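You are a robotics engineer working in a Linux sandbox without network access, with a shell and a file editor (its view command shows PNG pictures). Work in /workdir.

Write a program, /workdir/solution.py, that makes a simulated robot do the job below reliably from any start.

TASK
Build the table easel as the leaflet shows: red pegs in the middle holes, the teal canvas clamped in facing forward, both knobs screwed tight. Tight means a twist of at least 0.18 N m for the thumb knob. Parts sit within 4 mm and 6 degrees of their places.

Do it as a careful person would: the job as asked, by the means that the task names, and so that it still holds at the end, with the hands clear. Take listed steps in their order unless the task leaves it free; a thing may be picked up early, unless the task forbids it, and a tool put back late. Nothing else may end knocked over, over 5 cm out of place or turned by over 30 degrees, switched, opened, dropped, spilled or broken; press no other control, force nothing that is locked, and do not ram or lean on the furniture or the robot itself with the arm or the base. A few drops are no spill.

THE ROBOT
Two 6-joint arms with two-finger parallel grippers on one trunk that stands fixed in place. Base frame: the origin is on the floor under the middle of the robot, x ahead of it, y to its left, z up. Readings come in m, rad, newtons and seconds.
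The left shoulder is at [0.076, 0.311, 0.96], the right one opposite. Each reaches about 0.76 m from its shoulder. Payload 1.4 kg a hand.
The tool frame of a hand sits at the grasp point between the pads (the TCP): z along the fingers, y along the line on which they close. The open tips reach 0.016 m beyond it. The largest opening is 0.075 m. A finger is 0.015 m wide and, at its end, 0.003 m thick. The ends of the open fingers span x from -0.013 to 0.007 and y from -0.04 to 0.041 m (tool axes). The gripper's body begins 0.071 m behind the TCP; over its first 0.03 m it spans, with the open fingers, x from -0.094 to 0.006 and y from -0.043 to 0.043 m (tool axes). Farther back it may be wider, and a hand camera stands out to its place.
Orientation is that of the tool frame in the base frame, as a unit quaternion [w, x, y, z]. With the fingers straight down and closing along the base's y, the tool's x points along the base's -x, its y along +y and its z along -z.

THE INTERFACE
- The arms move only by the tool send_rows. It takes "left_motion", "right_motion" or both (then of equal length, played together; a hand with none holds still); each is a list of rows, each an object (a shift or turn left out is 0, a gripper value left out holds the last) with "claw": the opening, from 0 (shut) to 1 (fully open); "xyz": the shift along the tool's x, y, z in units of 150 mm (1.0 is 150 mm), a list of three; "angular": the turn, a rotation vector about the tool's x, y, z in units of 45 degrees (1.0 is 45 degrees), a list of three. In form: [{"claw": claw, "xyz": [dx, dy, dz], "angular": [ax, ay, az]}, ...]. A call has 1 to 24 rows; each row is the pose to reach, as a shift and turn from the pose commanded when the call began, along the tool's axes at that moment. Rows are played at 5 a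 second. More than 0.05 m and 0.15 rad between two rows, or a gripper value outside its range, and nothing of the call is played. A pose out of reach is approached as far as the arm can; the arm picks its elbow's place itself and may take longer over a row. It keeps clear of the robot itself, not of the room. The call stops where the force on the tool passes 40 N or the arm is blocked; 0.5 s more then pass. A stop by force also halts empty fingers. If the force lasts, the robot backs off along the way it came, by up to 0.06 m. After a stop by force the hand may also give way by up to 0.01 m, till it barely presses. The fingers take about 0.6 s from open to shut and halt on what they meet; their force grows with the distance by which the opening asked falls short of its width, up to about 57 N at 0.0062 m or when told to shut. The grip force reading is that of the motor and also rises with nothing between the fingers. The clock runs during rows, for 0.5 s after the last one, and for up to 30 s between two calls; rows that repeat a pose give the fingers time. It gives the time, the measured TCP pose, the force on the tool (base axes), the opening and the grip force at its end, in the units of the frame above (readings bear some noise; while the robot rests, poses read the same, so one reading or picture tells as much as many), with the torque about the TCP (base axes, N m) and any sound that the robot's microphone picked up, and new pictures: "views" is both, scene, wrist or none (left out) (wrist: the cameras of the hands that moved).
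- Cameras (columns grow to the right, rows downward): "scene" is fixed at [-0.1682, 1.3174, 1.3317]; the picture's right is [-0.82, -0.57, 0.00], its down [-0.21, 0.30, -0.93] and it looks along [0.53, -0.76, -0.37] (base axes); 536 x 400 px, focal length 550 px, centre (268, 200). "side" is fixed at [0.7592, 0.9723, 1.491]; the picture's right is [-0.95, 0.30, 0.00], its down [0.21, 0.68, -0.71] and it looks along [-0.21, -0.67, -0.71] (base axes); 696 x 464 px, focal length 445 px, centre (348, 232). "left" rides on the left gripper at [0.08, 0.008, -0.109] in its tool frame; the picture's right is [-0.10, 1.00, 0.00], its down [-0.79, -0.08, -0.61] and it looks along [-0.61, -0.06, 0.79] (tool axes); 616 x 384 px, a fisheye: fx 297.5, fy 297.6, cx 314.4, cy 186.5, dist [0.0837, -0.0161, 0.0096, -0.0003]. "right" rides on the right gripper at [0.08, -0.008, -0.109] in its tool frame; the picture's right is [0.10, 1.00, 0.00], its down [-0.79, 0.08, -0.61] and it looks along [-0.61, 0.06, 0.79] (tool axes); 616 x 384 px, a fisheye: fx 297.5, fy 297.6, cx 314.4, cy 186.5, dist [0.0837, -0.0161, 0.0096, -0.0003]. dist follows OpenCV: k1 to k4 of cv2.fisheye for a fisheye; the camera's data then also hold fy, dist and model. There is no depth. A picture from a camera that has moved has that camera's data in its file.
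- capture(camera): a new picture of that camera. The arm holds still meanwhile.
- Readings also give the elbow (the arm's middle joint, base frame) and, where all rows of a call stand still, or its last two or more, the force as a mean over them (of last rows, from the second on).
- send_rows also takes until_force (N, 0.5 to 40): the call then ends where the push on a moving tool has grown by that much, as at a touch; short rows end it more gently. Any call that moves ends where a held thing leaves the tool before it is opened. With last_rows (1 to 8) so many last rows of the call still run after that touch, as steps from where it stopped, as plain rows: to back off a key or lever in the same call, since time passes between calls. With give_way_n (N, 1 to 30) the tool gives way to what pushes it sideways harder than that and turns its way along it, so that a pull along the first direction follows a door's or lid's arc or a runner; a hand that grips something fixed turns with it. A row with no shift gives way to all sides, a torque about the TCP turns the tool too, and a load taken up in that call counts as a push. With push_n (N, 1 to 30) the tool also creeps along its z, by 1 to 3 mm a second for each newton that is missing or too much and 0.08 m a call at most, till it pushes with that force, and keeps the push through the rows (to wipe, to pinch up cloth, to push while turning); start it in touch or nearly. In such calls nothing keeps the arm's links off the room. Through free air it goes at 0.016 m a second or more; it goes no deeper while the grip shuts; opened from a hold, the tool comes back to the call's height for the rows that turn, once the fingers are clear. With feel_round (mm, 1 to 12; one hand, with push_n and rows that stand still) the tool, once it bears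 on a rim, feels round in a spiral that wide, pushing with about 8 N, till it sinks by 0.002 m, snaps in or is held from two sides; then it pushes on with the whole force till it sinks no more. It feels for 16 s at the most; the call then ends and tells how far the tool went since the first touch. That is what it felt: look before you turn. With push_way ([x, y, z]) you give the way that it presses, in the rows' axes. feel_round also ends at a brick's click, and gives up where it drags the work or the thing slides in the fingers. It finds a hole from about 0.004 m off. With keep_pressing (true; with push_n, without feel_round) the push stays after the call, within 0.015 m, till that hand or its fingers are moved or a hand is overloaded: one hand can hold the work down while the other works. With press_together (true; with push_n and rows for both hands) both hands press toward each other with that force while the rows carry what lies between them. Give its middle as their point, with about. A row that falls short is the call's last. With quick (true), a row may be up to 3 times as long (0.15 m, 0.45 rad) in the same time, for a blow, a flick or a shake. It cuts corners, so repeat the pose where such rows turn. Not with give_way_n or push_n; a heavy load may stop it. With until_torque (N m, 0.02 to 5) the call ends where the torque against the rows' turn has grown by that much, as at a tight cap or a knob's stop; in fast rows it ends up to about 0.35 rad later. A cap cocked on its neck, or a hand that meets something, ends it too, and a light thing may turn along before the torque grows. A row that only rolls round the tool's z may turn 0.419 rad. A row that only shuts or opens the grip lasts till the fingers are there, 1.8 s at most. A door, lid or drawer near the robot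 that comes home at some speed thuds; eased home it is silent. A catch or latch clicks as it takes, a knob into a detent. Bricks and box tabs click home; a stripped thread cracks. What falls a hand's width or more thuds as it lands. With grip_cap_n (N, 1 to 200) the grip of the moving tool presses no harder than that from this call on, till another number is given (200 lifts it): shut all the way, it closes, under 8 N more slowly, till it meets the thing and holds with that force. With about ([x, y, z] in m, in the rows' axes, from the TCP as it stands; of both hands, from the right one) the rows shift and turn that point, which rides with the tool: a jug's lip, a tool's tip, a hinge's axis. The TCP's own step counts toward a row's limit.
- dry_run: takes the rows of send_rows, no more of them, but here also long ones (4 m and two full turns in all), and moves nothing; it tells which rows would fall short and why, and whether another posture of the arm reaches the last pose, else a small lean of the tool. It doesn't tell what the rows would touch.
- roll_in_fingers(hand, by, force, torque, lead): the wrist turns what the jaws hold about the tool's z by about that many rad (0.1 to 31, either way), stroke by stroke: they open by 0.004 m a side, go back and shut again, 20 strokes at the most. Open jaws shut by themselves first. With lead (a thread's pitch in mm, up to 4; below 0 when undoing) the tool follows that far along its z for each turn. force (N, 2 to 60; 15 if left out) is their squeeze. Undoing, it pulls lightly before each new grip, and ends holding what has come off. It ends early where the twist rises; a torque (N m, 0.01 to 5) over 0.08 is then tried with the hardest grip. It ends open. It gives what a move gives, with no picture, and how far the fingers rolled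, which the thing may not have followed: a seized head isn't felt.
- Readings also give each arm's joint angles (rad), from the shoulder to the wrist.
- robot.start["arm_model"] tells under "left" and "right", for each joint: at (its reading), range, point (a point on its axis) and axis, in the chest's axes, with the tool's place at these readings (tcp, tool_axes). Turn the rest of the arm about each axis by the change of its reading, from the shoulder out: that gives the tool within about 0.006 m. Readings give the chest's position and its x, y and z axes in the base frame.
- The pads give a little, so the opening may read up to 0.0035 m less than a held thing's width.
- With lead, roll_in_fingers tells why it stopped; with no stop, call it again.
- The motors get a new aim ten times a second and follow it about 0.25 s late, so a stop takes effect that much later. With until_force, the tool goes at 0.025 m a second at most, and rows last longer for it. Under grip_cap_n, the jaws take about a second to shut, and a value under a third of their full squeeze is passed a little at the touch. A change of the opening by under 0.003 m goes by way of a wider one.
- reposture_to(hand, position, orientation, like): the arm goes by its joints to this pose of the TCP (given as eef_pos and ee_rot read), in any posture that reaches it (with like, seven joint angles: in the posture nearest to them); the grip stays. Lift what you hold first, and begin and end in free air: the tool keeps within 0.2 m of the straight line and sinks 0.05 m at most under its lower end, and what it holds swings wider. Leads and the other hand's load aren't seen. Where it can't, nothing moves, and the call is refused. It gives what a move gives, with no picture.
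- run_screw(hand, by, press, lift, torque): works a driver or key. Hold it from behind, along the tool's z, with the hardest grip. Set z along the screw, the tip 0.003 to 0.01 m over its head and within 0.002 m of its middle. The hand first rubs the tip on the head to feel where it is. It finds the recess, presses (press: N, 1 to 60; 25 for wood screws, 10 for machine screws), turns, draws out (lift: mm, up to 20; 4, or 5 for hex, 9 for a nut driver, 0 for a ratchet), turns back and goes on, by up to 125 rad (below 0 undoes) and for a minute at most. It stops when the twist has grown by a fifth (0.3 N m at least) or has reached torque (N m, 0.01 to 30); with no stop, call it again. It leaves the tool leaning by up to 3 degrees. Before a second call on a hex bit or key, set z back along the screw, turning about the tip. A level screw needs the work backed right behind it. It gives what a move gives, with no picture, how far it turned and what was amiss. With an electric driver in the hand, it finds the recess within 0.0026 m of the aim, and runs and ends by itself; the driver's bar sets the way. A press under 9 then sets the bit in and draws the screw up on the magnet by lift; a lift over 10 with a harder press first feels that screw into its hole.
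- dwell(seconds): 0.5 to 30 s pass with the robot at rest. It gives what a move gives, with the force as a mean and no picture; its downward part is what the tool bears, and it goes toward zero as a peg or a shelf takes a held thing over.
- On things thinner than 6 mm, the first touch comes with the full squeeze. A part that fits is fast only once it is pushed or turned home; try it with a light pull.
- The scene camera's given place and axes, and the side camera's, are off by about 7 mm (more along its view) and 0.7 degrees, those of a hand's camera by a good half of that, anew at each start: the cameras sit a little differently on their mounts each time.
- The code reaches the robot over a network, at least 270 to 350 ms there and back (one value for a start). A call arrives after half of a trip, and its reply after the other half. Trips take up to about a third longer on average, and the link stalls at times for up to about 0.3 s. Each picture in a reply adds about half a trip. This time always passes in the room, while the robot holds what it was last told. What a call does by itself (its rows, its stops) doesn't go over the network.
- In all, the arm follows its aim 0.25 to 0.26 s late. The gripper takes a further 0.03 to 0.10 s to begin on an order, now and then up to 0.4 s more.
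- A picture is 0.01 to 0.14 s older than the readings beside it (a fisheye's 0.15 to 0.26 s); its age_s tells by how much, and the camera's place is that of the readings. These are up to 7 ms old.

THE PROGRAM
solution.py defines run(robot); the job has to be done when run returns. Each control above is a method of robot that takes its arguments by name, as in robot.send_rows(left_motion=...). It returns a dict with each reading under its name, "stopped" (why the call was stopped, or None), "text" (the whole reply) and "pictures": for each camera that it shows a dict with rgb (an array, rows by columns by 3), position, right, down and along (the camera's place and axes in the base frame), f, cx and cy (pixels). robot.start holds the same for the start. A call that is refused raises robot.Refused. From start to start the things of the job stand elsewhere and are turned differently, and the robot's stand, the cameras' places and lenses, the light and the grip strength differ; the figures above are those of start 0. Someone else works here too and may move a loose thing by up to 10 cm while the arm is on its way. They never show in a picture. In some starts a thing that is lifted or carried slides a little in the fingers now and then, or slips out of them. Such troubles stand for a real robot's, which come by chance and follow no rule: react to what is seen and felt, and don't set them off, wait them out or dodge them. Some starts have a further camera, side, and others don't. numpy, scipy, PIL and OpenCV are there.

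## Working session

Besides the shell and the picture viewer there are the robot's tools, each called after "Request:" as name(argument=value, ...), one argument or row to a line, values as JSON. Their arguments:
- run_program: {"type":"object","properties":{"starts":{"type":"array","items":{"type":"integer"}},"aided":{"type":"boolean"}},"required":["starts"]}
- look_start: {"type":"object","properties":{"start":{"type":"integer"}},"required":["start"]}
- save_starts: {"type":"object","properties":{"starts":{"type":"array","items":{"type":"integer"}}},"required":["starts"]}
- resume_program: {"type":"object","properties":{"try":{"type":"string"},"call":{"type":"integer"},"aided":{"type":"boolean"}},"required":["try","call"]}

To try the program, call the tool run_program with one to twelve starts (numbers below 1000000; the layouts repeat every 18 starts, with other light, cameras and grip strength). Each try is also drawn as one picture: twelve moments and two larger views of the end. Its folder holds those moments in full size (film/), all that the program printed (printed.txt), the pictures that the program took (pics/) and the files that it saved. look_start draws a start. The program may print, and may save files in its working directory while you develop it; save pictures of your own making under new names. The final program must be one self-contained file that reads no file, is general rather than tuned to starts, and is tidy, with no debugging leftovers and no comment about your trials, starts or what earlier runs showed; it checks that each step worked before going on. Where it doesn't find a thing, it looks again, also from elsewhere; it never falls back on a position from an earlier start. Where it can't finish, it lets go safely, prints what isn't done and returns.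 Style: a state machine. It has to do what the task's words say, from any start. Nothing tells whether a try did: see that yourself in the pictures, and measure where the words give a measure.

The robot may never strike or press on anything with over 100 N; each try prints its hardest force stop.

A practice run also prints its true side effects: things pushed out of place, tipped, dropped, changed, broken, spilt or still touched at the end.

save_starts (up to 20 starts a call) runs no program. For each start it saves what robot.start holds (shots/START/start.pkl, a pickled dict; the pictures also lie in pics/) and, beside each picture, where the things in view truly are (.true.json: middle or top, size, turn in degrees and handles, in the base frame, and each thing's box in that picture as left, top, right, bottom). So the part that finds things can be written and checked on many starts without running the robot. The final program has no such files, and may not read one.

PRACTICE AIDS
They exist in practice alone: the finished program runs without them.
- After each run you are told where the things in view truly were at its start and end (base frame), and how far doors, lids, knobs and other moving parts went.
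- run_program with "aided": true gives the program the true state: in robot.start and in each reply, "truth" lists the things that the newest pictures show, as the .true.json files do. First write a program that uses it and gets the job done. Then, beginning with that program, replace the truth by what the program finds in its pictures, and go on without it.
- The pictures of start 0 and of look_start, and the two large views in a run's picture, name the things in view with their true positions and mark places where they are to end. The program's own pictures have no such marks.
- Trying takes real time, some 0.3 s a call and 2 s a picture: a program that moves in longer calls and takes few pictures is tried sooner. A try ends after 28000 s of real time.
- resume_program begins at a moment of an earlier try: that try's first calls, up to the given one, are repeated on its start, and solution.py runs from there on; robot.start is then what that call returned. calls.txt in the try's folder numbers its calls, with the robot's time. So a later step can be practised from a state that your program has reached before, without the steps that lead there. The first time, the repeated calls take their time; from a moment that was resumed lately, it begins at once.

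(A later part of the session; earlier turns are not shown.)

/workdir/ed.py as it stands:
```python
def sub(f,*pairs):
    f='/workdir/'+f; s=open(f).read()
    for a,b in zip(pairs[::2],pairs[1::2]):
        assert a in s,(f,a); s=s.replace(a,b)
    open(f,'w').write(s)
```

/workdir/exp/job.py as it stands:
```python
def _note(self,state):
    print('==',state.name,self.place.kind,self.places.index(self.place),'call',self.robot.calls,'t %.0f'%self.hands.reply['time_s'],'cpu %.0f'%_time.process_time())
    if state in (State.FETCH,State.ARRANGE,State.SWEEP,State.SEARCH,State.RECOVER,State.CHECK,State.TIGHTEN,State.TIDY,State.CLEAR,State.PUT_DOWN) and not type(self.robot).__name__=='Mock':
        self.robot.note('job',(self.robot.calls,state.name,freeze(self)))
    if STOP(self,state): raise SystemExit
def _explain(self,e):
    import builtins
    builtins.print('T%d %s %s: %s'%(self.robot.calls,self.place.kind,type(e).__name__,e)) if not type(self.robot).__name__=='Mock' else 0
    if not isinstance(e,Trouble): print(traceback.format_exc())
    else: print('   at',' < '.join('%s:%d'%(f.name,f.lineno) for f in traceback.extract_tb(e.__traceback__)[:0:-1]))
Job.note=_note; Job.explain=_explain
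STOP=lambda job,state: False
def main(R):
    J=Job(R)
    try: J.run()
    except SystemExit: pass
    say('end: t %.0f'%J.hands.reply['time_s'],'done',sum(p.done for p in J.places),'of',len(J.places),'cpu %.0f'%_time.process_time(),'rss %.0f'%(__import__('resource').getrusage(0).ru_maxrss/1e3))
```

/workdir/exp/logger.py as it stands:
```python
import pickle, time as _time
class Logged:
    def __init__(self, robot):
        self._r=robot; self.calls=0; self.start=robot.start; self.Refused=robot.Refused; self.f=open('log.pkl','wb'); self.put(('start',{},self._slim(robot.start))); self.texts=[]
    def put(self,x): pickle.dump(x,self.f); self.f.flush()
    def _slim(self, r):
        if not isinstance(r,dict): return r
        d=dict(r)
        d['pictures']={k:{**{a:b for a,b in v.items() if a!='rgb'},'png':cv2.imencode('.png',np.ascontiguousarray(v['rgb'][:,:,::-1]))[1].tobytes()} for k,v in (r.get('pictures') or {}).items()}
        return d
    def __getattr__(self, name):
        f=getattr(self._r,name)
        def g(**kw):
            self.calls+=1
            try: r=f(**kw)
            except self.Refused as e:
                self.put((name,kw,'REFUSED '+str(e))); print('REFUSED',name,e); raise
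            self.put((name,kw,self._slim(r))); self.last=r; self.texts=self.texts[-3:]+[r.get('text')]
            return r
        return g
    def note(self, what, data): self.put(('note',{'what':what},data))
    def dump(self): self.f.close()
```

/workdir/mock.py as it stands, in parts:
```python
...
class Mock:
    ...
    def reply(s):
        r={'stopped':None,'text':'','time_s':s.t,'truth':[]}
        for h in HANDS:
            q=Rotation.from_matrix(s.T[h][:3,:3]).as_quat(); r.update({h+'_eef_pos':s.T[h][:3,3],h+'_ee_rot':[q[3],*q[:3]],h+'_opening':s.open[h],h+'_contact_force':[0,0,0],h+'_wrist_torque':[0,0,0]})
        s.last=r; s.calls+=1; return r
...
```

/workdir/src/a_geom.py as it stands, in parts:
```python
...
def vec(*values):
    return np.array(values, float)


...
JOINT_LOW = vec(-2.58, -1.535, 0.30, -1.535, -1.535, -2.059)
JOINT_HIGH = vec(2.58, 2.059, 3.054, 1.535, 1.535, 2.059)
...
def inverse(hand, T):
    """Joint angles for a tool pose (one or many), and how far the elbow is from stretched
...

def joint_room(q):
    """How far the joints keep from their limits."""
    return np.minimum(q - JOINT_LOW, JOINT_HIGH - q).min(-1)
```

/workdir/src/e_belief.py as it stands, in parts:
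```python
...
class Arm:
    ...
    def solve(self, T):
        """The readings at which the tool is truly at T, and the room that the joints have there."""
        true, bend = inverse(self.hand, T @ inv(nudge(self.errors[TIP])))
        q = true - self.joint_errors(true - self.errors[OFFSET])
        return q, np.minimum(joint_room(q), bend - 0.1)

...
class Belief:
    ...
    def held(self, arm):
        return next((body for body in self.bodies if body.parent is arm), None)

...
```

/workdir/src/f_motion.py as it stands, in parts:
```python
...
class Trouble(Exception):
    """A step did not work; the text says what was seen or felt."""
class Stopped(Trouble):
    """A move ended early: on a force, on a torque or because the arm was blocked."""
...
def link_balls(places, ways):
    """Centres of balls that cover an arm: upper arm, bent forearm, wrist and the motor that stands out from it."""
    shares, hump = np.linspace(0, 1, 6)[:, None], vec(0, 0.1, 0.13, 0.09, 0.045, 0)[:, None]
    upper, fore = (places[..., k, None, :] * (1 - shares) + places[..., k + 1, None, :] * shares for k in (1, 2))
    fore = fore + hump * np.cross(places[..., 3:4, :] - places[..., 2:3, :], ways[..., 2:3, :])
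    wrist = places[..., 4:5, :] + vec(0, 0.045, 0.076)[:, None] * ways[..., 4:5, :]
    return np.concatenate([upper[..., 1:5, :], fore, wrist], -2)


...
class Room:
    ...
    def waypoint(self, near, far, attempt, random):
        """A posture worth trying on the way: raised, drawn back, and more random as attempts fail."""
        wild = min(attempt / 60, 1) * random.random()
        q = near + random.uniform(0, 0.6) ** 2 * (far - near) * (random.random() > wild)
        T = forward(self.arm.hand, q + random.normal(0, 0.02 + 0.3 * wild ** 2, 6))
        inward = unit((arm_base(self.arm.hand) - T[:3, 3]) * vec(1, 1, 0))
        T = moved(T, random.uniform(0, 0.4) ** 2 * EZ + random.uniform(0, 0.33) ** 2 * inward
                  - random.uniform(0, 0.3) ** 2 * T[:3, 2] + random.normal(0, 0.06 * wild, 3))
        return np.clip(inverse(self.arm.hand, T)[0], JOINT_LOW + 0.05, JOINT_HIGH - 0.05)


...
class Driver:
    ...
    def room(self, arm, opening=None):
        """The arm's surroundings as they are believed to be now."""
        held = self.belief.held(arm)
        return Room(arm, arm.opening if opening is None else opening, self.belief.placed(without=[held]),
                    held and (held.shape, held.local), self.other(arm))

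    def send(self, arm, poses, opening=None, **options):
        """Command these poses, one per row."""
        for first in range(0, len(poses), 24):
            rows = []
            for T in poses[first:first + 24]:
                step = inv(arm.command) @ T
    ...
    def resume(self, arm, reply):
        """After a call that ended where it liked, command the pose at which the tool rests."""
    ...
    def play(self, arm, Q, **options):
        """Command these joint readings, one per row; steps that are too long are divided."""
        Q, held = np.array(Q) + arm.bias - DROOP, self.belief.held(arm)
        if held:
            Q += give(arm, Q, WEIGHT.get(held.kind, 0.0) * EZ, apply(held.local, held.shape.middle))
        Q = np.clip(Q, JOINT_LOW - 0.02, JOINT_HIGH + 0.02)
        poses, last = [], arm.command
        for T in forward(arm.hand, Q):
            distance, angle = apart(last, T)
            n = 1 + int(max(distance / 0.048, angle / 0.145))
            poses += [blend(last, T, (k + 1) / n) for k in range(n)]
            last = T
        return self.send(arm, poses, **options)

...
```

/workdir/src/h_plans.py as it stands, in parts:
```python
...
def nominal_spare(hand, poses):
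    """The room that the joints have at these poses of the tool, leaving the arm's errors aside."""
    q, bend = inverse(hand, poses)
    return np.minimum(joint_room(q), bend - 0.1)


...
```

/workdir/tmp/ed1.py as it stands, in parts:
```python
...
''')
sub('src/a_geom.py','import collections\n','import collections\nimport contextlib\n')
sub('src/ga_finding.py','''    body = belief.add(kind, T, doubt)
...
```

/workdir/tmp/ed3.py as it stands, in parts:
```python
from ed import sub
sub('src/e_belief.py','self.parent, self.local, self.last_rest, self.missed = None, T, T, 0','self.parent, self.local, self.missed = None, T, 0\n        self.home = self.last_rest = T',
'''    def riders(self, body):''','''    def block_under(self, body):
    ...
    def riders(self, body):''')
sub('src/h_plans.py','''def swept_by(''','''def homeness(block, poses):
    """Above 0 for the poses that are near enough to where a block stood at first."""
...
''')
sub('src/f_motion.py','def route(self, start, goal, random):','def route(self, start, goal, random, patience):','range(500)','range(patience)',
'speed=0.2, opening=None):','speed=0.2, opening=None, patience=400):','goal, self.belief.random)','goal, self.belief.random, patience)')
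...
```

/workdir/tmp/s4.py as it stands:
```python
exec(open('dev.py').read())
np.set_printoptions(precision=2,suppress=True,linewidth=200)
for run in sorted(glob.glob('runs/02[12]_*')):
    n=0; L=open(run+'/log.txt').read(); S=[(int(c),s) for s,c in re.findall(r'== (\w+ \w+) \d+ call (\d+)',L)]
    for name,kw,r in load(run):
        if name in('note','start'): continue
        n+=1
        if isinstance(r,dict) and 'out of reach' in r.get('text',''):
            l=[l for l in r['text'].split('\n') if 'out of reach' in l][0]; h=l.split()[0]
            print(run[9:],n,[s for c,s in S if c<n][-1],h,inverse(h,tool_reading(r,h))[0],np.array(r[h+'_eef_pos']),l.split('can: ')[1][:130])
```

View /workdir/tmp/a.png

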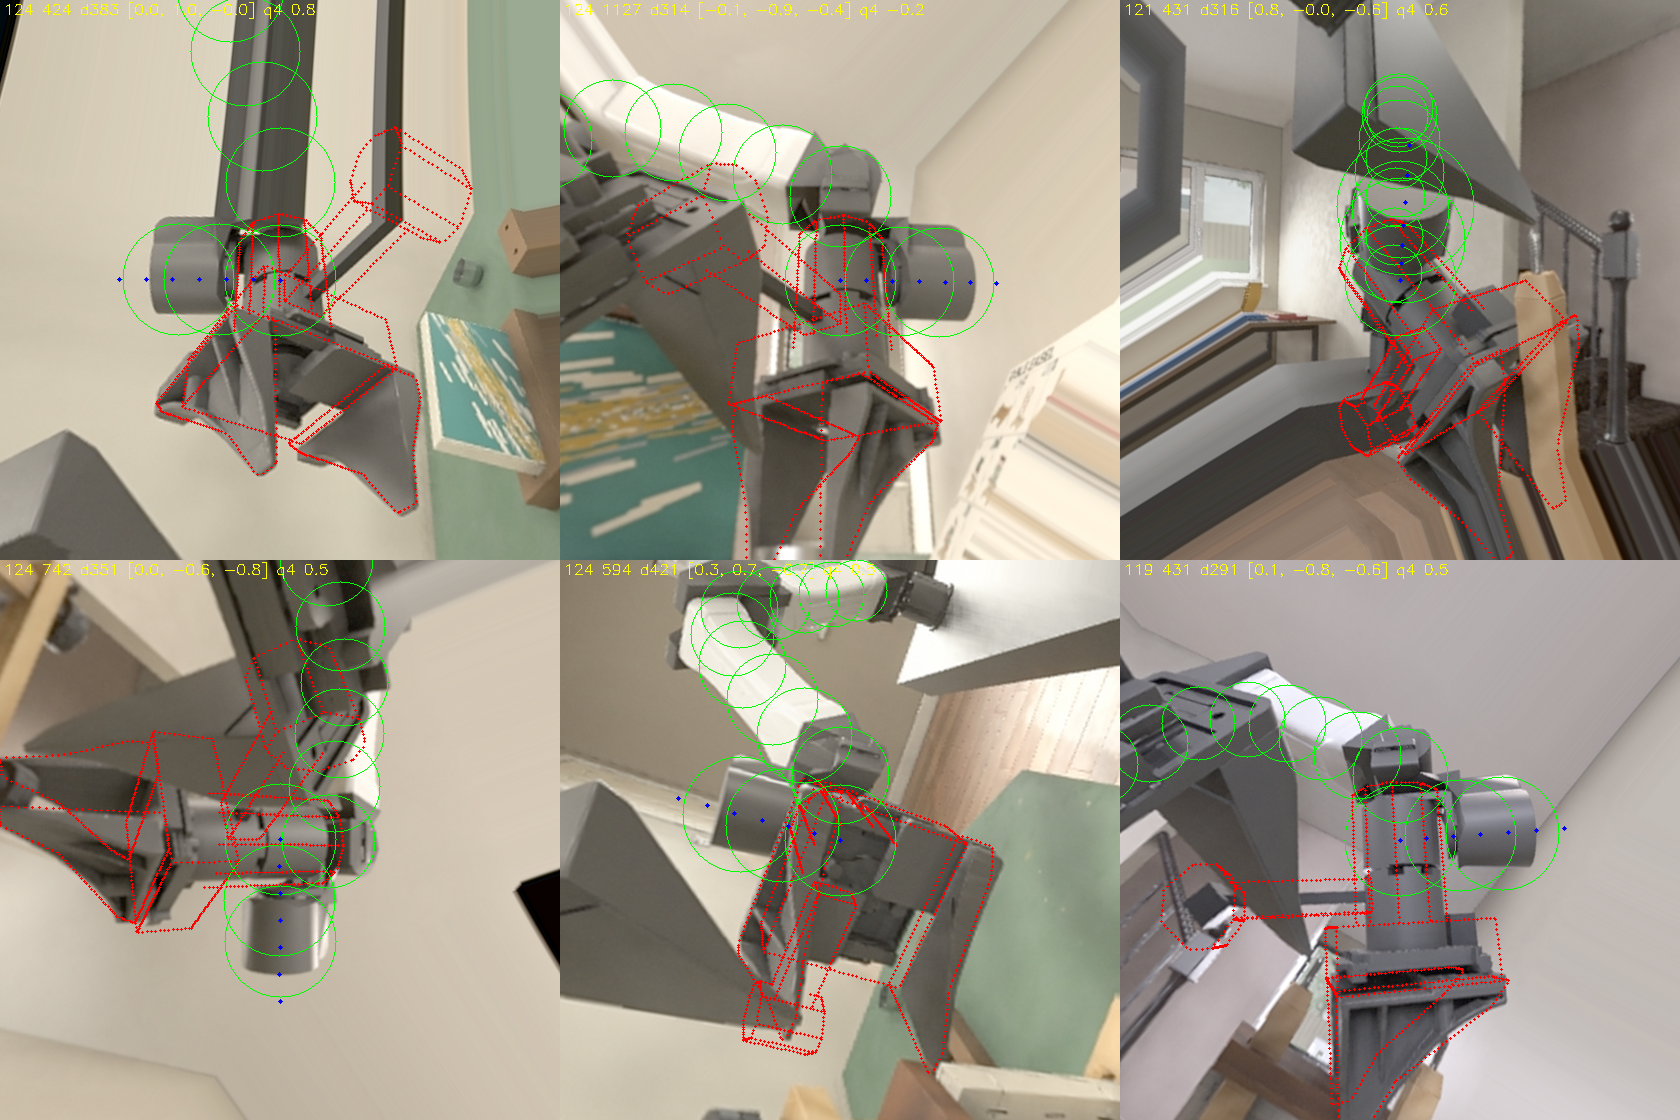

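```bash
cd /workdir; export OMP_NUM_THREADS=1 OPENBLAS_NUM_THREADS=1; python3 - <<'E'
from ed import sub
sub('src/f_motion.py','vec(0, 0.045, 0.076)[:, None]','vec(0, 0.067)[:, None]',
'''            held = self.belief.held(arm)
            if reply["stopped"]:
                self.resume(arm, reply)
            if held and opening is None and arm.opening < 0.004:
                raise Trouble(f"the jaws are empty: the {held.kind} has slipped out")
            if reply["stopped"]:
                raise Stopped(reply["stopped"].split(";")[0])
''','''            held = self.belief.held(arm)
            stop = reply["stopped"] or "out of reach" in reply["text"] and "the arm fell short of its way"
            if stop:
                self.resume(arm, reply)
            if held and opening is None and arm.opening < 0.004:
                raise Trouble(f"the jaws are empty: the {held.kind} has slipped out")
            if stop:
                raise Stopped(stop.split(";")[0])
''',
'''        return np.clip(inverse(self.arm.hand, T)[0], JOINT_LOW + 0.05, JOINT_HIGH - 0.05)''',
'''        return np.clip(inverse(self.arm.hand, T)[0], JOINT_LOW + vec(1, 1, 3, 1, 1, 1) / 10, JOINT_HIGH - 0.1)''',
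'''        Q = np.clip(Q, JOINT_LOW - 0.02, JOINT_HIGH + 0.02)''','''        Q = np.clip(Q, JOINT_LOW - 0.02, JOINT_HIGH + 0.02)''')
sub('src/e_belief.py','''        return q, np.minimum(joint_room(q), bend - 0.1)''','''        return q, joint_room(q, bend)''')
sub('src/h_plans.py','''    q, bend = inverse(hand, poses)
    return np.minimum(joint_room(q), bend - 0.1)''','''    return joint_room(*inverse(hand, poses))''')
sub('src/a_geom.py','''def joint_room(q):
    """How far the joints keep from their limits."""
    return np.minimum(q - JOINT_LOW, JOINT_HIGH - q).min(-1)''','''def joint_room(q, bend):
    """How far the joints keep from their limits. A nearly stretched arm is hard to steer, so the
    elbow's bend counts for less."""
    return np.minimum(np.minimum(q - JOINT_LOW, JOINT_HIGH - q).min(-1), 0.55 * bend - 0.037)''')
E
grep -n "joint_room" src/*.py dry.py mock.py; python3 tmp/s4.py 2>&1 | cut -c1-220 | awk '{k=$1; if(k!=p || $2-n>15) print; p=k; n=$2}'; for s in 120 121 124 126; do echo "--- $s"; grep -B14 -A6 "as it is held" runs/022_start$s/log.txt | grep -v "^  look\|== CHOOSE" | head -36 | cut -c1-150; done
```

```text
src/a_geom.py:162:def joint_room(q, bend):
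src/e_belief.py:94:        return q, joint_room(q, bend)
src/h_plans.py:92:    return joint_room(*inverse(hand, poses))
start119 983 FIT cup right [ 0.58  0.89  1.36 -0.13  0.47  0.46] [0.56 0.09 0.86] row 3 (row 3: the arm would meet the other arm; short by 0.006 m and 0.017 rad)
start120 599 CHECK clamp left [-1.13  0.33  1.43  1.12  1.19  0.54] [0.35 0.04 1.06] row 16 (row 16: the arm would meet the other arm; short by 0.014 m and 0.087 rad)
start122 659 SEARCH ledge right [ 1.05  0.74  0.33  1.5  -0.49  0.81] [0.39 0.05 1.14] row 13 (row 13: joint 4 at its end (1 is at the shoulder); short by 0.009 m and 0.017 rad)
--- 120
  in hand change [  -0.1   -0.3   -0.9   -0.1    0.4   -0.0]
== FETCH peg 2 call 120 t 296 cpu 85
  fetch peg 0.80 False
  take peg 1.12 left 34 skew 0 
  grip miss [  -3.2   -0.3    1.9    0.1   -0.6   -0.1]
  opening 12.8
  in hand change [  -0.0    0.1    0.3   -0.1   -0.1    0.0]
== FIT peg 2 call 133 t 330 cpu 90
Trouble while trying to put the held part into its place: the peg cannot go into its place as it is held
   at choose_spin:2495 < approach:2500 < install:2612 < fit:3474
== RECOVER peg 2 call 133 t 330 cpu 90
== FIT peg 2 call 133 t 330 cpu 90
Trouble while trying to put the held part into its place: the peg cannot go into its place as it is held
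   at choose_spin:2495 < approach:2500 < install:2612 < fit:3474
== RECOVER peg 2 call 133 t 330 cpu 90
== PUT_DOWN peg 2 call 133 t 330 cpu 90
== FETCH peg 2 call 141 t 347 cpu 92
  fetch peg 0.80 False
  take peg 1.09 left 2 skew 0 
  grip miss [  -3.2    1.0    0.5   -0.2   -0.4    0.0]
  opening 12.6
  in hand change [  -0.0    0.9   -0.3   -0.4    0.1   -0.0]
== FIT peg 2 call 151 t 369 cpu 96
Trouble while trying to put the held part into its place: the peg cannot go into its place as it is held
   at choose_spin:2495 < approach:2500 < install:2612 < fit:3474
== RECOVER peg 2 call 151 t 369 cpu 96
== FIT peg 2 call 151 t 369 cpu 96
Trouble while trying to put the held part into its place: the peg cannot go into its place as it is held
   at choose_spin:2495 < approach:2500 < install:2612 < fit:3474
== RECOVER peg 2 call 151 t 369 cpu 96
== PUT_DOWN peg 2 call 151 t 369 cpu 96
--- 121
  in hand change [  -0.4   -0.9    0.2   -0.0    0.4    0.0]
== FETCH peg 2 call 250 t 676 cpu 164
  fetch peg 0.79 False
  take peg 0.92 right 34 skew 0 
  grip miss [  -1.1    0.6    0.5   -0.3   -0.3    0.3]
  opening 12.6
  in hand change [  -0.0    0.0   -0.4   -0.1    0.1   -0.0]
== FIT peg 2 call 259 t 698 cpu 168
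Trouble while trying to put the held part into its place: the peg cannot go into its place as it is held
   at choose_spin:2495 < approach:2500 < install:2612 < fit:3474
== RECOVER peg 2 call 259 t 698 cpu 168
== FIT peg 2 call 259 t 698 cpu 168
Trouble while trying to put the held part into its place: the peg cannot go into its place as it is held
   at choose_spin:2495 < approach:2500 < install:2612 < fit:3474
== RECOVER peg 2 call 259 t 698 cpu 168
== PUT_DOWN peg 2 call 259 t 698 cpu 168
--- 124
  in hand change [   0.2   -0.0   -0.2   -0.2    0.2   -0.0]
== FETCH peg 2 call 167 t 423 cpu 104
  fetch peg 0.73 False
  take peg 1.07 left 9 skew 0 
  grip miss [  -1.2    1.5   -3.9   -0.3   -0.4    0.0]
  opening 12.7
  in hand change [  -0.1    0.1   -0.4   -0.7   -0.2    0.0]
== FIT peg 2 call 179 t 456 cpu 107
Trouble while trying to put the held part into its place: the peg cannot go into its place as it is held
   at choose_spin:2495 < approach:2500 < install:2612 < fit:3474
== RECOVER peg 2 call 179 t 456 cpu 107
== FIT peg 2 call 179 t 456 cpu 107
Trouble while trying to put the held part into its place: the peg cannot go into its place as it is held
   at choose_spin:2495 < approach:2500 < install:2612 < fit:3474
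== RECOVER peg 2 call 179 t 456 cpu 107
== PUT_DOWN peg 2 call 179 t 456 cpu 107
== FETCH peg 2 call 187 t 472 cpu 110
  fetch peg 0.48 False
  take peg 0.72 left 9 skew 0 
  grip miss [  -1.9    1.9   -3.8   -0.4   -0.3    0.0]
  opening 12.6
  in hand change [  -0.2   -0.4   -0.8   -0.4    0.2   -0.0]
== FIT peg 2 call 197 t 496 cpu 116
Trouble while trying to put the held part into its place: the peg cannot go into its place as it is held
   at choose_spin:2495 < approach:2500 < install:2612 < fit:3474
== RECOVER peg 2 call 197 t 496 cpu 116
== FIT peg 2 call 197 t 496 cpu 116
Trouble while trying to put the held part into its place: the peg cannot go into its place as it is held
   at choose_spin:2495 < approach:2500 < install:2612 < fit:3474
== RECOVER peg 2 call 197 t 496 cpu 116
== PUT_DOWN peg 2 call 197 t 496 cpu 116
--
  grip miss [   1.7    2.5   -0.8    0.1   -0.2   -0.2]
  opening 57.6
seen [  -0.4   -0.3  -10.7    1.5    6.5    0.0] [([0.44, 0.244, 0.836], 33.0, 12)]
 adv -3.0 [  -1.1    1.3   -3.6    0.2    0.2    0.4]
--- 126
  in hand change [   0.1   -0.3    0.4    0.4   -0.1   -0.0]
== FETCH peg 3 call 251 t 661 cpu 158
  fetch peg 0.79 False
  take peg 0.97 left 9 skew 0 
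  grip miss [  -1.8    0.0   -3.0    0.0   -0.1    0.1]
  opening 12.9
  in hand change [   0.1   -0.7   -1.2   -0.8   -0.5    0.0]
== FIT peg 3 call 261 t 683 cpu 162
Trouble while trying to put the held part into its place: the peg cannot go into its place as it is held
   at choose_spin:2495 < approach:2500 < install:2612 < fit:3474
== RECOVER peg 3 call 261 t 683 cpu 162
== FIT peg 3 call 261 t 683 cpu 162
Trouble while trying to put the held part into its place: the peg cannot go into its place as it is held
   at choose_spin:2495 < approach:2500 < install:2612 < fit:3474
== RECOVER peg 3 call 261 t 683 cpu 162
== PUT_DOWN peg 3 call 261 t 683 cpu 162
```

```bash
cd /workdir && ls && wc -l src/*.py && cat b.sh && cat build.py && ls runs 2>/dev/null | tail -5
```

```text
b.sh
build.py
bundle.py
cad.py
cadp.py
dev.py
dry.py
ed.py
exp
f.sh
kin0.py
lg.py
mk2.py
mk_layouts.py
mock.py
moved.py
old
pics
q1.py
rel.py
runs
shots
solution.py
src
start0
sv.py
t.py
t1.py
t10.py
t11.py
t12.py
t13.py
t14.py
t15.py
t16.py
t17.py
t18.py
t19.py
t2.py
t3.py
t4.py
t5.py
t6.py
t7.py
t8.py
t9.py
tmp
truth.py
view.py
   165 src/a_geom.py
   152 src/b_shapes.py
   109 src/c_parts.py
   222 src/d_vision.py
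   315 src/e_belief.py
   323 src/f_motion.py
    89 src/g_survey.py
   211 src/ga_finding.py
   363 src/h_plans.py
   170 src/i_stand.py
   260 src/j_hands.py
   307 src/k_fitting.py
   134 src/l_screwing.py
   231 src/m_pushing.py
   516 src/n_job.py
  3567 total
#!/bin/bash
cd /workdir; python3 build.py src/*.py exp/logger.py exp/dev.py exp/job.py $@
import sys, re
def build(files, out='solution.py'):
    txt=''
    for f in files:
        s=open(f).read()
        s=re.sub(r'^from [a-z]_\w+ import \*\n','',s,flags=re.M)
        txt+=s.strip('\n')+'\n\n\n'
    open(out,'w').write(txt.rstrip('\n')+'\n')
    compile(txt,out,'exec')
    print('built',len(txt.splitlines()),'lines')
if __name__=='__main__': build(sys.argv[1:])
022_start125
022_start126
022_start127
022_start128
022_start129
```

```bash
cd /workdir && cat src/n_job.py
```

```text
from m_pushing import *

# ---------------------------------------------------------------- the job, as a state machine

MOST_TROUBLES, MOST_STEPS = 9, 40
SHIFT_ALLOWED = 0.0028
TURN_ALLOWED = {"upright": rad(4), "ledge": rad(6), "canvas": rad(3.5), "clamp": rad(4), "rail": rad(4)}
FITTINGS = {"canvas": Leaning, "knob": Screwing}


class State(enum.Enum):
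    """Each state is the method of Job with its name, and returns the next state."""
    SURVEY = "find all things on the table"
    CHOOSE = "decide what is to be done next"
    SEARCH = "look for a thing that is not where it was"
    SWEEP = "push a part to where a hand can take it"
    ARRANGE = "slide the easel to where the hands can work on it"
    CLEAR = "move a part out of the way"
    FETCH = "pick up the next part"
    PUT_DOWN = "put a held part back on the table"
    FIT = "put the held part into its place"
    CHECK = "see whether the part is home, and push it home if not"
    TIGHTEN = "screw a knob tight"
    TIDY = "push a block back to where it stood"
    INSPECT = "look the finished easel over"
    RECOVER = "get the hands free after a trouble"
    LEAVE = "let go, take the hands away and report"
    DONE = "done"


class Job:
    def __init__(self, robot):
        self.robot, self.hands = robot, Hands(robot)
        self.belief, self.planner, self.arms = self.hands.belief, self.hands.planner, self.hands.arms
        self.steps = leaflet_steps()
        self.places = sum(self.steps, [])
        self.place, self.hold, self.fitting, self.obstacle = self.places[0], None, None, None
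        self.shunned, self.keep_out, self.goal, self.arranged = [], [], None, False
        self.count = collections.Counter()

    def run(self):
        state = State.SURVEY
        while state is not State.DONE:
            self.count["steps", self.place] += 1
            self.note(state)  #D
            try:
                state = getattr(self, state.name.lower())()
            except Exception as trouble:
                print(f"Trouble while trying to {state.value}: {trouble}")
                self.explain(trouble)  #D
                self.count["troubles", self.place] += 1
                state = State.LEAVE if self.worn_out() else State.RECOVER

    def worn_out(self):
        return (self.count["troubles", self.place] > MOST_TROUBLES
                or self.count["steps", self.place] > MOST_STEPS * (1 + (self.place is self.places[0])))

    # ---- what is known

    def held(self):
        return next((body for body in self.belief.bodies if isinstance(body.parent, Arm)), None)

    def lost(self):
        return [body for body in self.belief.bodies
                if body.missed >= LOST and body.kind != "leaflet" and body is not self.held()]

    def loose(self, kind):
        return [body for body in self.belief.all(kind) if body.parent is None]

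    def loose_parts(self, without):
        return [body for body in self.planner.movable(without) if body.kind != "foot"]

    def open_places(self):
        """The places of the leaflet's current step that are still to be done."""
        return next(filter(None, ([place for place in step if not place.done] for step in self.steps)), [])

    def is_home(self, place):
        offset, angle = misplacement(place.body, place)
        print("  misplacement", place.kind, offset * 1e3, "%.1f" % np.degrees(angle))  #D
        away = norm(offset) - 0.0004 if place.kind == "canvas" else offset[2]
        return away < SHIFT_ALLOWED and angle < TURN_ALLOWED.get(place.kind, rad(12))

    def fitting_of(self, body, place):
        self.fitting = FITTINGS.get(place.kind, Fitting)(self.hands, body, place)
        return self.fitting

    def gone_by_then(self, body):
        """What will be out of the way, or can be moved away, when the body's turn comes."""
        later = body.kind in ("clamp", "rail", "knob", "cup")
        return self.planner.movable(body) + self.belief.all("canvas") * later

    def out_of_reach(self):
        """The parts that no hand can pick up where they lie; for those being pushed, at ease."""
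        kinds = ("canvas", "peg", "ledge", "clamp", "rail", "knob", "cup") if self.loose("upright") else [self.place.kind]
        return [body for kind in kinds for body in self.loose(kind)
                if best_worth(self.planner.all_picks(body, self.gone_by_then(body)))
                < (0.6 if 0 < self.count["pushes", body] < 8 else 0.35)]

    def strayed_blocks(self):
        return [block for block in self.belief.bodies if "block" in block.kind
                and homeness(block, block.pose) < 0 and not self.belief.riders(block)]

    # ---- looking

    def survey(self):
        hands, belief = self.hands, self.belief
        views = []
        if not belief.bodies:
            if hands.reply is self.robot.start:
                views = [View(self.arms, hand, self.robot.start["pictures"][hand]) for hand in HANDS]
            for view in views:
                belief.seat_camera(view)
            for arm in list(self.arms.values())[::-1]:
                hands.park(hands.other(arm))
                for posture in SURVEY[arm.hand]:
                    hands.travel(arm, rad(posture))
                    views.append(hands.picture(arm))
        for count in (0, 4, 6):
            views += hands.cover(table_points(belief, WHOLE_TABLE), count)
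            missing = take_stock(belief, views)
            hands.read(hands.reply)
            if not set(missing) - {"leaflet", "peg block"}:
                for body in belief.bodies:
                    body.home = body.pose
                self.count["surveyed"] += 1
                return State.CHOOSE
        raise Trouble("not found: " + ", ".join(missing))

    def search(self):
        hands, belief = self.hands, self.belief
        body = max(self.lost(), key=lambda b: (b.kind == "foot", b.shape.radius))
        place = next((p for p in self.places if p.body is body), None)
        near = norm(body.middle - self.seat(self.place)[:3, 3]) < 0.25
        if not place and not self.place.body and body.kind == self.place.kind and near:
            place = self.place
        views = []
        if place:
            arm = min(self.arms.values(), key=lambda a: norm(body.middle - arm_base(a.hand)))
            views = hands.views_of(arm, [belief.foot, body], self.seat(place)[:3, 3])
        x, y, _ = body.middle
        for region in ((x - 0.15, x + 0.15, y - 0.15, y + 0.15), WHOLE_TABLE):
            views += hands.cover(table_points(belief, region), 3 if region is not WHOLE_TABLE else 8)
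            margin = body.shape.radius * vec(-1, 1, -1, 1)
            found = find_again(belief, views, body, region + margin, place)
            hands.read(hands.reply)
            if found:
                break
        print("  search", body.kind, found, body.middle * 1e3, "on easel" * (body.parent is belief.foot), tr(hands.robot.last, body.kind))  #D
        body.missed = self.count["swept", self.place] = 0
        if place:
            place.body, place.done = body if body.parent is belief.foot else None, place.done and body.parent is belief.foot
        if not found and body.kind == self.place.kind:
            raise Trouble(f"the {body.kind} is nowhere to be seen")
        return State.CHOOSE

    # ---- deciding

    def seat(self, place):
        return self.belief.foot.pose @ place.local

    def choose(self):
        if not self.count["surveyed"]:
            return State.SURVEY
        if self.worn_out():
            return State.LEAVE
        if self.lost():
            return State.SEARCH
        for place in self.places:
            if place.kind == "canvas" and place.done and not self.is_home(place) and self.count["reseated", place] < 4:
                place.done = False
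        places = self.open_places()
        if places and self.place not in places:
            self.place, self.shunned = places[0], []
        unswept = places and not self.place.body and not self.count["swept", self.place]
        if self.held() and not (unswept and self.held().kind == "upright"):
            return State.PUT_DOWN
        if unswept:
            return State.SWEEP
        if places and self.place.body:
            return State.TIGHTEN if self.place.kind == "knob" else State.CHECK
        if self.strayed_blocks() and self.count["tidied"] < 8:
            return State.TIDY
        return State.FETCH if places else State.INSPECT

    # ---- getting parts and easel within reach

    def sweep(self):
        stick, far = self.held(), self.out_of_reach()
        print("  far", [(b.kind, b.middle * 1e3) for b in far])  #D
        held = [[Pusher(stick.parent, self.hands.as_held(stick).grasp)]] if stick else []
        sticks = [[Pusher(arm, grasp) for grasp in STICK_GRASPS] for arm in self.arms.values() if self.loose("upright")]
        fingers = [[Pusher(arm)] for arm in self.arms.values()]
        for sets, lenient in itertools.product((held, sticks, fingers), (False, True)):
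            for pushers, body in itertools.product(sets, [body for body in far if self.count["pushes", body] < 12]):
                pushes = self.freeing_push(body, pushers, lenient)
                uses = [Hold(push.arm, push.pusher.grasp, np.eye(4), max(push.worth, 0) + 0.4)
                        for push in sorted(pushes, key=lambda push: -push.worth) if push.pusher.grasp]
                if not pushes:
                    continue
                if sets is held or sets is fingers and not stick:
                    pushes[0].make(self.hands)
                elif stick:
                    self.put_away(stick, uses)
                elif not self.take(self.loose("upright"), uses, STICK_GRASPS):
                    continue
                self.count["pushes", body] += 1
                return State.CHOOSE
        self.count["swept", self.place] += 1
        return State.CHOOSE

    def freeing_push(self, body, pushers, lenient):
        """A push toward where the body can be picked up; if lenient, once other parts are gone."""
        belief = self.belief
        pushed = belief.all("canvas block")[0] if body.kind == "canvas" else body
        offset = inv(pushed.pose) @ body.pose
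        gone = [b for b in self.gone_by_then(body) if lenient or b.kind in ("canvas", "upright", "ledge")]
        obstacles = belief.placed([body, pushed, *gone, *self.arms.values()])
        if pushed is body and not lenient:
            obstacles += [(block.shape, block.pose @ turn(EZ, s * SKEWS[-1]))
                          for block in belief.all("canvas block") for s in BOTH]

        def worth_at(poses):
            worth = pick_worth(body.kind, poses @ offset, obstacles, 0.01 if pushed is body else 0.004)
            return worth if pushed is body else np.where(worth > 0, 2 + worth + 2 * homeness(pushed, poses), -1)

        return next_push(belief, pushed, pushers, worth_at, 6 if lenient else 3)

    def take(self, bodies, uses, more=()):
        """Pick one of the bodies up with one of these holds, or else put it where that can be
        done. Tells whether either was possible."""
        planner = self.planner
        picks = {body: self.good_picks(body) + (planner.picks(body, body.pose, choices=more) if more else [])
                 for body in bodies}
        options = [(*pair, None, body) for body in bodies for pair in planner.pairs(picks[body], uses)[:1]]
        if max((option[0] for option in options), default=0) < 0.8:
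            for body in bodies:
                stop = picks[body] and not self.direct(body.kind) and planner.stopover(body, picks[body], uses)
                if stop:
                    options.append((stop[0] - 0.2 - 0.3 * self.count["stops", body], *stop[1:], body))
        if not options:
            return False
        worth, hold, spot, body = max(options, key=lambda option: option[0])
        print("  take", body.kind, "%.2f" % worth, hold.arm.hand, (GRASPS[body.kind] + list(more)).index(hold.grasp), "skew %.0f" % np.degrees(hold.skew), "" if spot is None else spot[:3, 3] * 1e3)  #D
        self.pick(body, hold)
        if spot is not None:
            self.count["stops", body] += 1
            self.hands.set_down(body, spot)
        return True

    def good_picks(self, body, ignored=()):
        """The ways to pick the body up; of the canvas, at first only the gentlest."""
        picks = self.planner.all_picks(body, ignored)
        if body.kind == "canvas":
            best = best_worth(self.planner.all_picks(body, self.planner.movable(body)))
            picks = [pick for pick in picks if pick.worth > best - 0.15 - 0.15 * self.count["troubles", self.place]]
        return picks

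    def direct(self, kind):
        """Whether such a part should go to the easel without being set down on the way. The canvas
        should, as it could topple; each dead end calls for the other way."""
        return (self.count["dead ends", kind] + (kind == "canvas")) % 2 == 1

    def pick(self, body, hold):
        self.hold = body, hold.arm, hold.grasp
        self.hands.pick(body, hold)

    def put_away(self, body, uses):
        held = [self.hands.as_held(body)]
        stop = (uses and self.planner.stopover(body, held, uses)
                or self.planner.stopover(body, held, self.planner.any_hold(body.kind) + held))
        if not stop:
            raise Trouble(f"there is no spot on the table for the {body.kind}")
        self.hands.set_down(body, stop[2])

    def put_down(self):
        body = self.held()
        self.put_away(body, self.planner.fittings(body, self.place) if body.kind == self.place.kind else [])
        return State.CHOOSE

    def fetch(self):
        planner, bodies = self.planner, self.loose(self.place.kind)
        options = {place: planner.fittings(bodies[0], place) for place in self.open_places() if not place.body}
        if best_worth(options[self.place]) < 0.35 < max(map(best_worth, options.values())):
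            self.place = max(options, key=lambda place: best_worth(options[place]))
        uses, arranged, self.arranged = options[self.place], self.arranged, False
        print("  fetch", self.place.kind, "%.2f" % best_worth(uses), arranged)  #D
        if not arranged and self.prospect(lenient=True) < 0:
            return State.ARRANGE
        if best_worth(uses) > 0.2 and self.take(bodies, uses):
            return State.FIT if self.held() else State.CHOOSE
        return self.unblock(bodies)

    def unblock(self, bodies):
        """Find what keeps the hands from picking up or from fitting a part, and have it moved."""
        planner, options = self.planner, []
        for body in bodies:
            picks = self.good_picks(body, planner.movable(body))
            uses = planner.fittings(body, self.place, ignored=self.loose_parts(body))
            paths = pick_path(body.pose), fit_path(self.place, self.seat(self.place))
            ways = [(worth, pick, next(use for use in uses if (use.arm, use.grasp) == (pick.arm, pick.grasp)))
                    for worth, pick in planner.pairs(picks, uses)[:8]]
            if not self.direct(body.kind):
                ways += [(min(pick.worth, use.worth) - 0.2, pick, use) for pick in picks[:4] for use in uses[:2]]
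            for worth, *holds in ways:
                blockers = [b for hold, path in zip(holds, paths) for b in planner.blockers(body, hold, path)
                            if b.kind != "foot" or path is paths[0]]
                if blockers:
                    zones = [swept_by(hold, path) for hold, path in zip(holds, paths)]
                    options.append((worth - 0.3 * len(blockers), blockers, zones))
        if not options:
            self.count["dead ends", self.place.kind] += 1
            raise Trouble(f"no hand can bring the {self.place.kind} to its place")
        _, blockers, zones = max(options, key=lambda option: option[0])
        self.obstacle, self.goal = min(blockers, key=lambda b: (b.kind != "foot", b.middle[0])), None
        if self.obstacle.kind == "foot":
            self.keep_out = zones[0]
            return self.stand_elsewhere()
        self.keep_out = zones[0] + zones[1]
        return State.CLEAR

    def stand_elsewhere(self):
        self.shunned.append(self.belief.foot.pose)
        return State.ARRANGE

    def clear(self):
        body, planner = self.obstacle, self.planner
        picks = planner.all_picks(body)
        stop = picks and planner.stopover(body, picks, planner.any_hold(body.kind), self.keep_out)
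        print("  clear", body.kind, stop and stop[2][:3, 3] * 1e3)  #D
        if not stop:
            self.shunned += [self.goal] if self.goal is not None else []
            raise Trouble(f"the {body.kind} is in the way and cannot be moved")
        self.pick(body, stop[1])
        self.hands.set_down(body, stop[2])
        return State.CHOOSE

    def prospect(self, lenient):
        """Above 0 if the current place can be worked on with the easel standing as it does;
        if lenient, once the loose parts are moved out of the way."""
        planner, place = self.planner, self.place
        body = place.body or self.loose(place.kind)[0]
        if place.kind == "knob":
            stroke = Screwing(self.hands, body, place).best_stroke()
            if place.body or stroke.length < 1.6 * SHORTEST_STROKE:
                return stroke.length - 1.6 * SHORTEST_STROKE
        ignored = self.loose_parts(body) * lenient
        uses = planner.fittings(body, place, ignored=ignored)
        if place.body or best_worth(uses) < 0.35:
            return best_worth(uses) - 0.35
        picks = [pick for body in self.loose(place.kind) for pick in self.good_picks(body, self.loose_parts(body))]
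        if self.direct(place.kind):
            return max([worth for worth, _ in planner.pairs(picks, uses)] + [0]) - 0.35
        return best_worth(picks) - 0.25

    def reach(self, place, body):
        """How the stand of the easel suits this place, and the picking up of this body for it."""
        tools = fitting_tools(place, self.places[:self.places.index(place)])
        tools, zones = {arm: tools for arm in self.arms.values()}, {}
        picks = self.good_picks(body, self.planner.movable(body)) if body else []
        for arm in tools if picks else []:
            if self.direct(place.kind):
                mine = [pick for pick in picks if pick.arm is arm and any(pick.grasp is t[0] for t in tools[arm])]
                tools[arm] = [tool for tool in tools[arm] if any(pick.grasp is tool[0] for pick in mine)]
                zones[arm] = mine and swept_by(mine[0], pick_path(body.pose))
            elif norm((body.middle - arm_base(picks[0].arm.hand))[:2]) > 0.58:
                zones[arm] = swept_by(picks[0], pick_path(body.pose))
        return Reach(tools, zones)

    def best_way(self, stands):
        """The way to a stand that suits the current place, if possible with nothing to move aside."""
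        foot, options = self.belief.foot, []
        todo = [self.place] + [place for place in self.places if not place.done and place is not self.place]
        now, loose = foot.local, {kind: iter(sorted(self.loose(kind), key=lambda b: b.middle[0])) for kind in GRASPS}
        reaches = [self.reach(place, None if place.body else next(loose[place.kind], None)) for place in todo]
        keep_out, self.keep_out = self.keep_out * (self.obstacle is foot), []
        for way in itertools.islice(stands.ways(reaches, self.shunned, keep_out), 12):
            foot.local = way[-1]
            try:
                merit = sum(self.prospect(lenient) > 0 for lenient in (True, False))
            finally:
                foot.local = now
            print("   way", len(way), way[-1][:2, 3] * 1e3, "%.0f" % np.degrees(yaw_of(way[-1])), merit, [b.kind for b in stands.in_the_way(way)])  #D
            if merit or len(way) > 1:
                options.append((merit - 0.15 * len(options), way))
            if merit == 2:
                break
        if not options:
            self.count["dead ends", self.place.kind] += 1
            raise Trouble("the easel cannot be slid to a better stand")
        return max(options, key=lambda option: option[0])[1]

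    def arrange(self):
        foot, planner = self.belief.foot, self.planner
        stands = Stands(self.belief, foot)
        way = self.best_way(stands)
        self.goal, blockers = way[-1], stands.in_the_way(way)
        swept = [(shape, T @ local) for T in way[::2] + way[-1:] for shape, local in stands.easel]
        while len(way) > 1 and not blockers:
            found = sliding_hold(planner, foot, way)
            if not found:
                found = sliding_hold(planner, foot, way, planner.movable(foot))
                blockers = found and planner.blockers(foot, found[0], pick_path(foot.pose) + way[:found[1]])
                if not blockers:
                    self.shunned.append(way[-1])
                    raise Trouble("no hand can slide the easel that way")
                swept += swept_by(found[0], way[:found[1]])
                break
            hold, count = found
            print("  slide", hold.arm.hand, GRASPS["foot"].index(hold.grasp), count, "of", len(way))  #D
            self.hold = foot, hold.arm, hold.grasp
            self.hands.slide(foot, hold, way[:count])
            way = way[count - 1:]
            if apart(foot.pose, way[0])[0] > 0.015 or apart(foot.pose, way[0])[1] > rad(10):
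                return State.CHOOSE
        if blockers:
            self.obstacle, self.keep_out = min(blockers, key=lambda b: b.middle[0]), swept
            return State.CLEAR
        self.arranged = True
        return State.CHOOSE

    # ---- building

    def fit(self):
        self.fitting_of(self.held(), self.place).install()
        return State.CHOOSE

    def check(self):
        place, earlier = self.place, self.places[self.places.index(self.place) - 1]
        fitting = self.fitting_of(place.body, place)
        if place.body.missed or not self.is_home(place):
            fitting.look_over()
        if place.body.missed and not self.count["searched", place]:
            self.count["searched", place] += 1
            place.body.missed = LOST
        elif self.is_home(place) or self.count["reseated", place] >= 4:
            place.done, place.body.missed = True, 0
        elif place.kind != "clamp" or self.is_home(earlier) or self.count["reseated", earlier] >= 4:
            self.count["reseated", place] += 1
            try:
                fitting.reseat()
            except Unsuited:
                if self.prospect(lenient=False) < 0:
                    return self.stand_elsewhere()
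                raise
        return State.CHOOSE

    def tighten(self):
        try:
            self.fitting_of(self.place.body, self.place).tighten()
        except Unsuited:
            return self.stand_elsewhere()
        self.place.done = True
        return State.CHOOSE

    def tidy(self):
        block = self.strayed_blocks()[0]
        self.count["tidied"] += 1
        for arm in sorted(self.arms.values(), key=lambda a: norm(block.middle - arm_base(a.hand))):
            for push in next_push(self.belief, block, [Pusher(arm)], lambda poses: homeness(block, poses) - 0.1):
                push.make(self.hands)
                return State.CHOOSE
        return State.CHOOSE

    def inspect(self):
        belief = self.belief
        for arm in self.arms.values():
            self.hands.park(self.hands.other(arm))
            self.hands.views_of(arm, [belief.foot, belief.all("canvas")[0]], belief.all("canvas")[0].middle, 1)
        amiss = [place for place in self.places if not self.is_home(place) or place.body.missed >= LOST]
        self.count["inspections"] += 1
        if amiss and self.count["inspections"] < 3:
            for place in amiss:
                place.done = False
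            return State.CHOOSE
        return State.LEAVE

    # ---- when something has gone wrong, and at the end

    def recover(self):
        hands, belief, body, fitting = self.hands, self.belief, self.held(), self.fitting
        if self.hold:
            self.planner.failed[self.hold] += 1
        self.hold = self.fitting = None
        if body and body.parent.opening < 0.004:
            belief.put(body, None, laid_flat(body, body.pose), ON_TABLE)
            body.missed = LOST
        elif body and fitting and fitting.body is body and fitting.entered:
            fitting.release()
        elif body and fitting and fitting.body is body and fitting.at_entry():
            fitting.back_out(fitting.place.entry + HOVER)
        for arm in self.arms.values():
            if hands.room(arm).gaps(arm.q)[0] < 0.012:
                if not belief.held(arm):
                    hands.jaws_to(arm, opening_for(arm.opening, 0.005))
                hands.withdraw(arm)
        if fitting and fitting.body is self.held():
            self.count["retries", body] += 1
            if self.count["retries", body] % (4 if body.kind == "canvas" else 2):
                return State.FIT
        return State.CHOOSE

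    def leave(self):
        for step in (self.recover, lambda: self.held() and self.put_down(),
                     *(functools.partial(self.hands.park, arm) for arm in self.arms.values())):
            try:
                step()
            except Exception as trouble:
                print(f"Trouble while leaving: {trouble}")
        undone = [place.kind for place in self.places if not place.done or not self.is_home(place)]
        undone += [f"{block.kind} back in its place" for block in self.strayed_blocks()]
        print("Not done: " + ", ".join(undone) if undone else "The easel is built.")
        return State.DONE


def run(robot):
    Job(robot).run()
```

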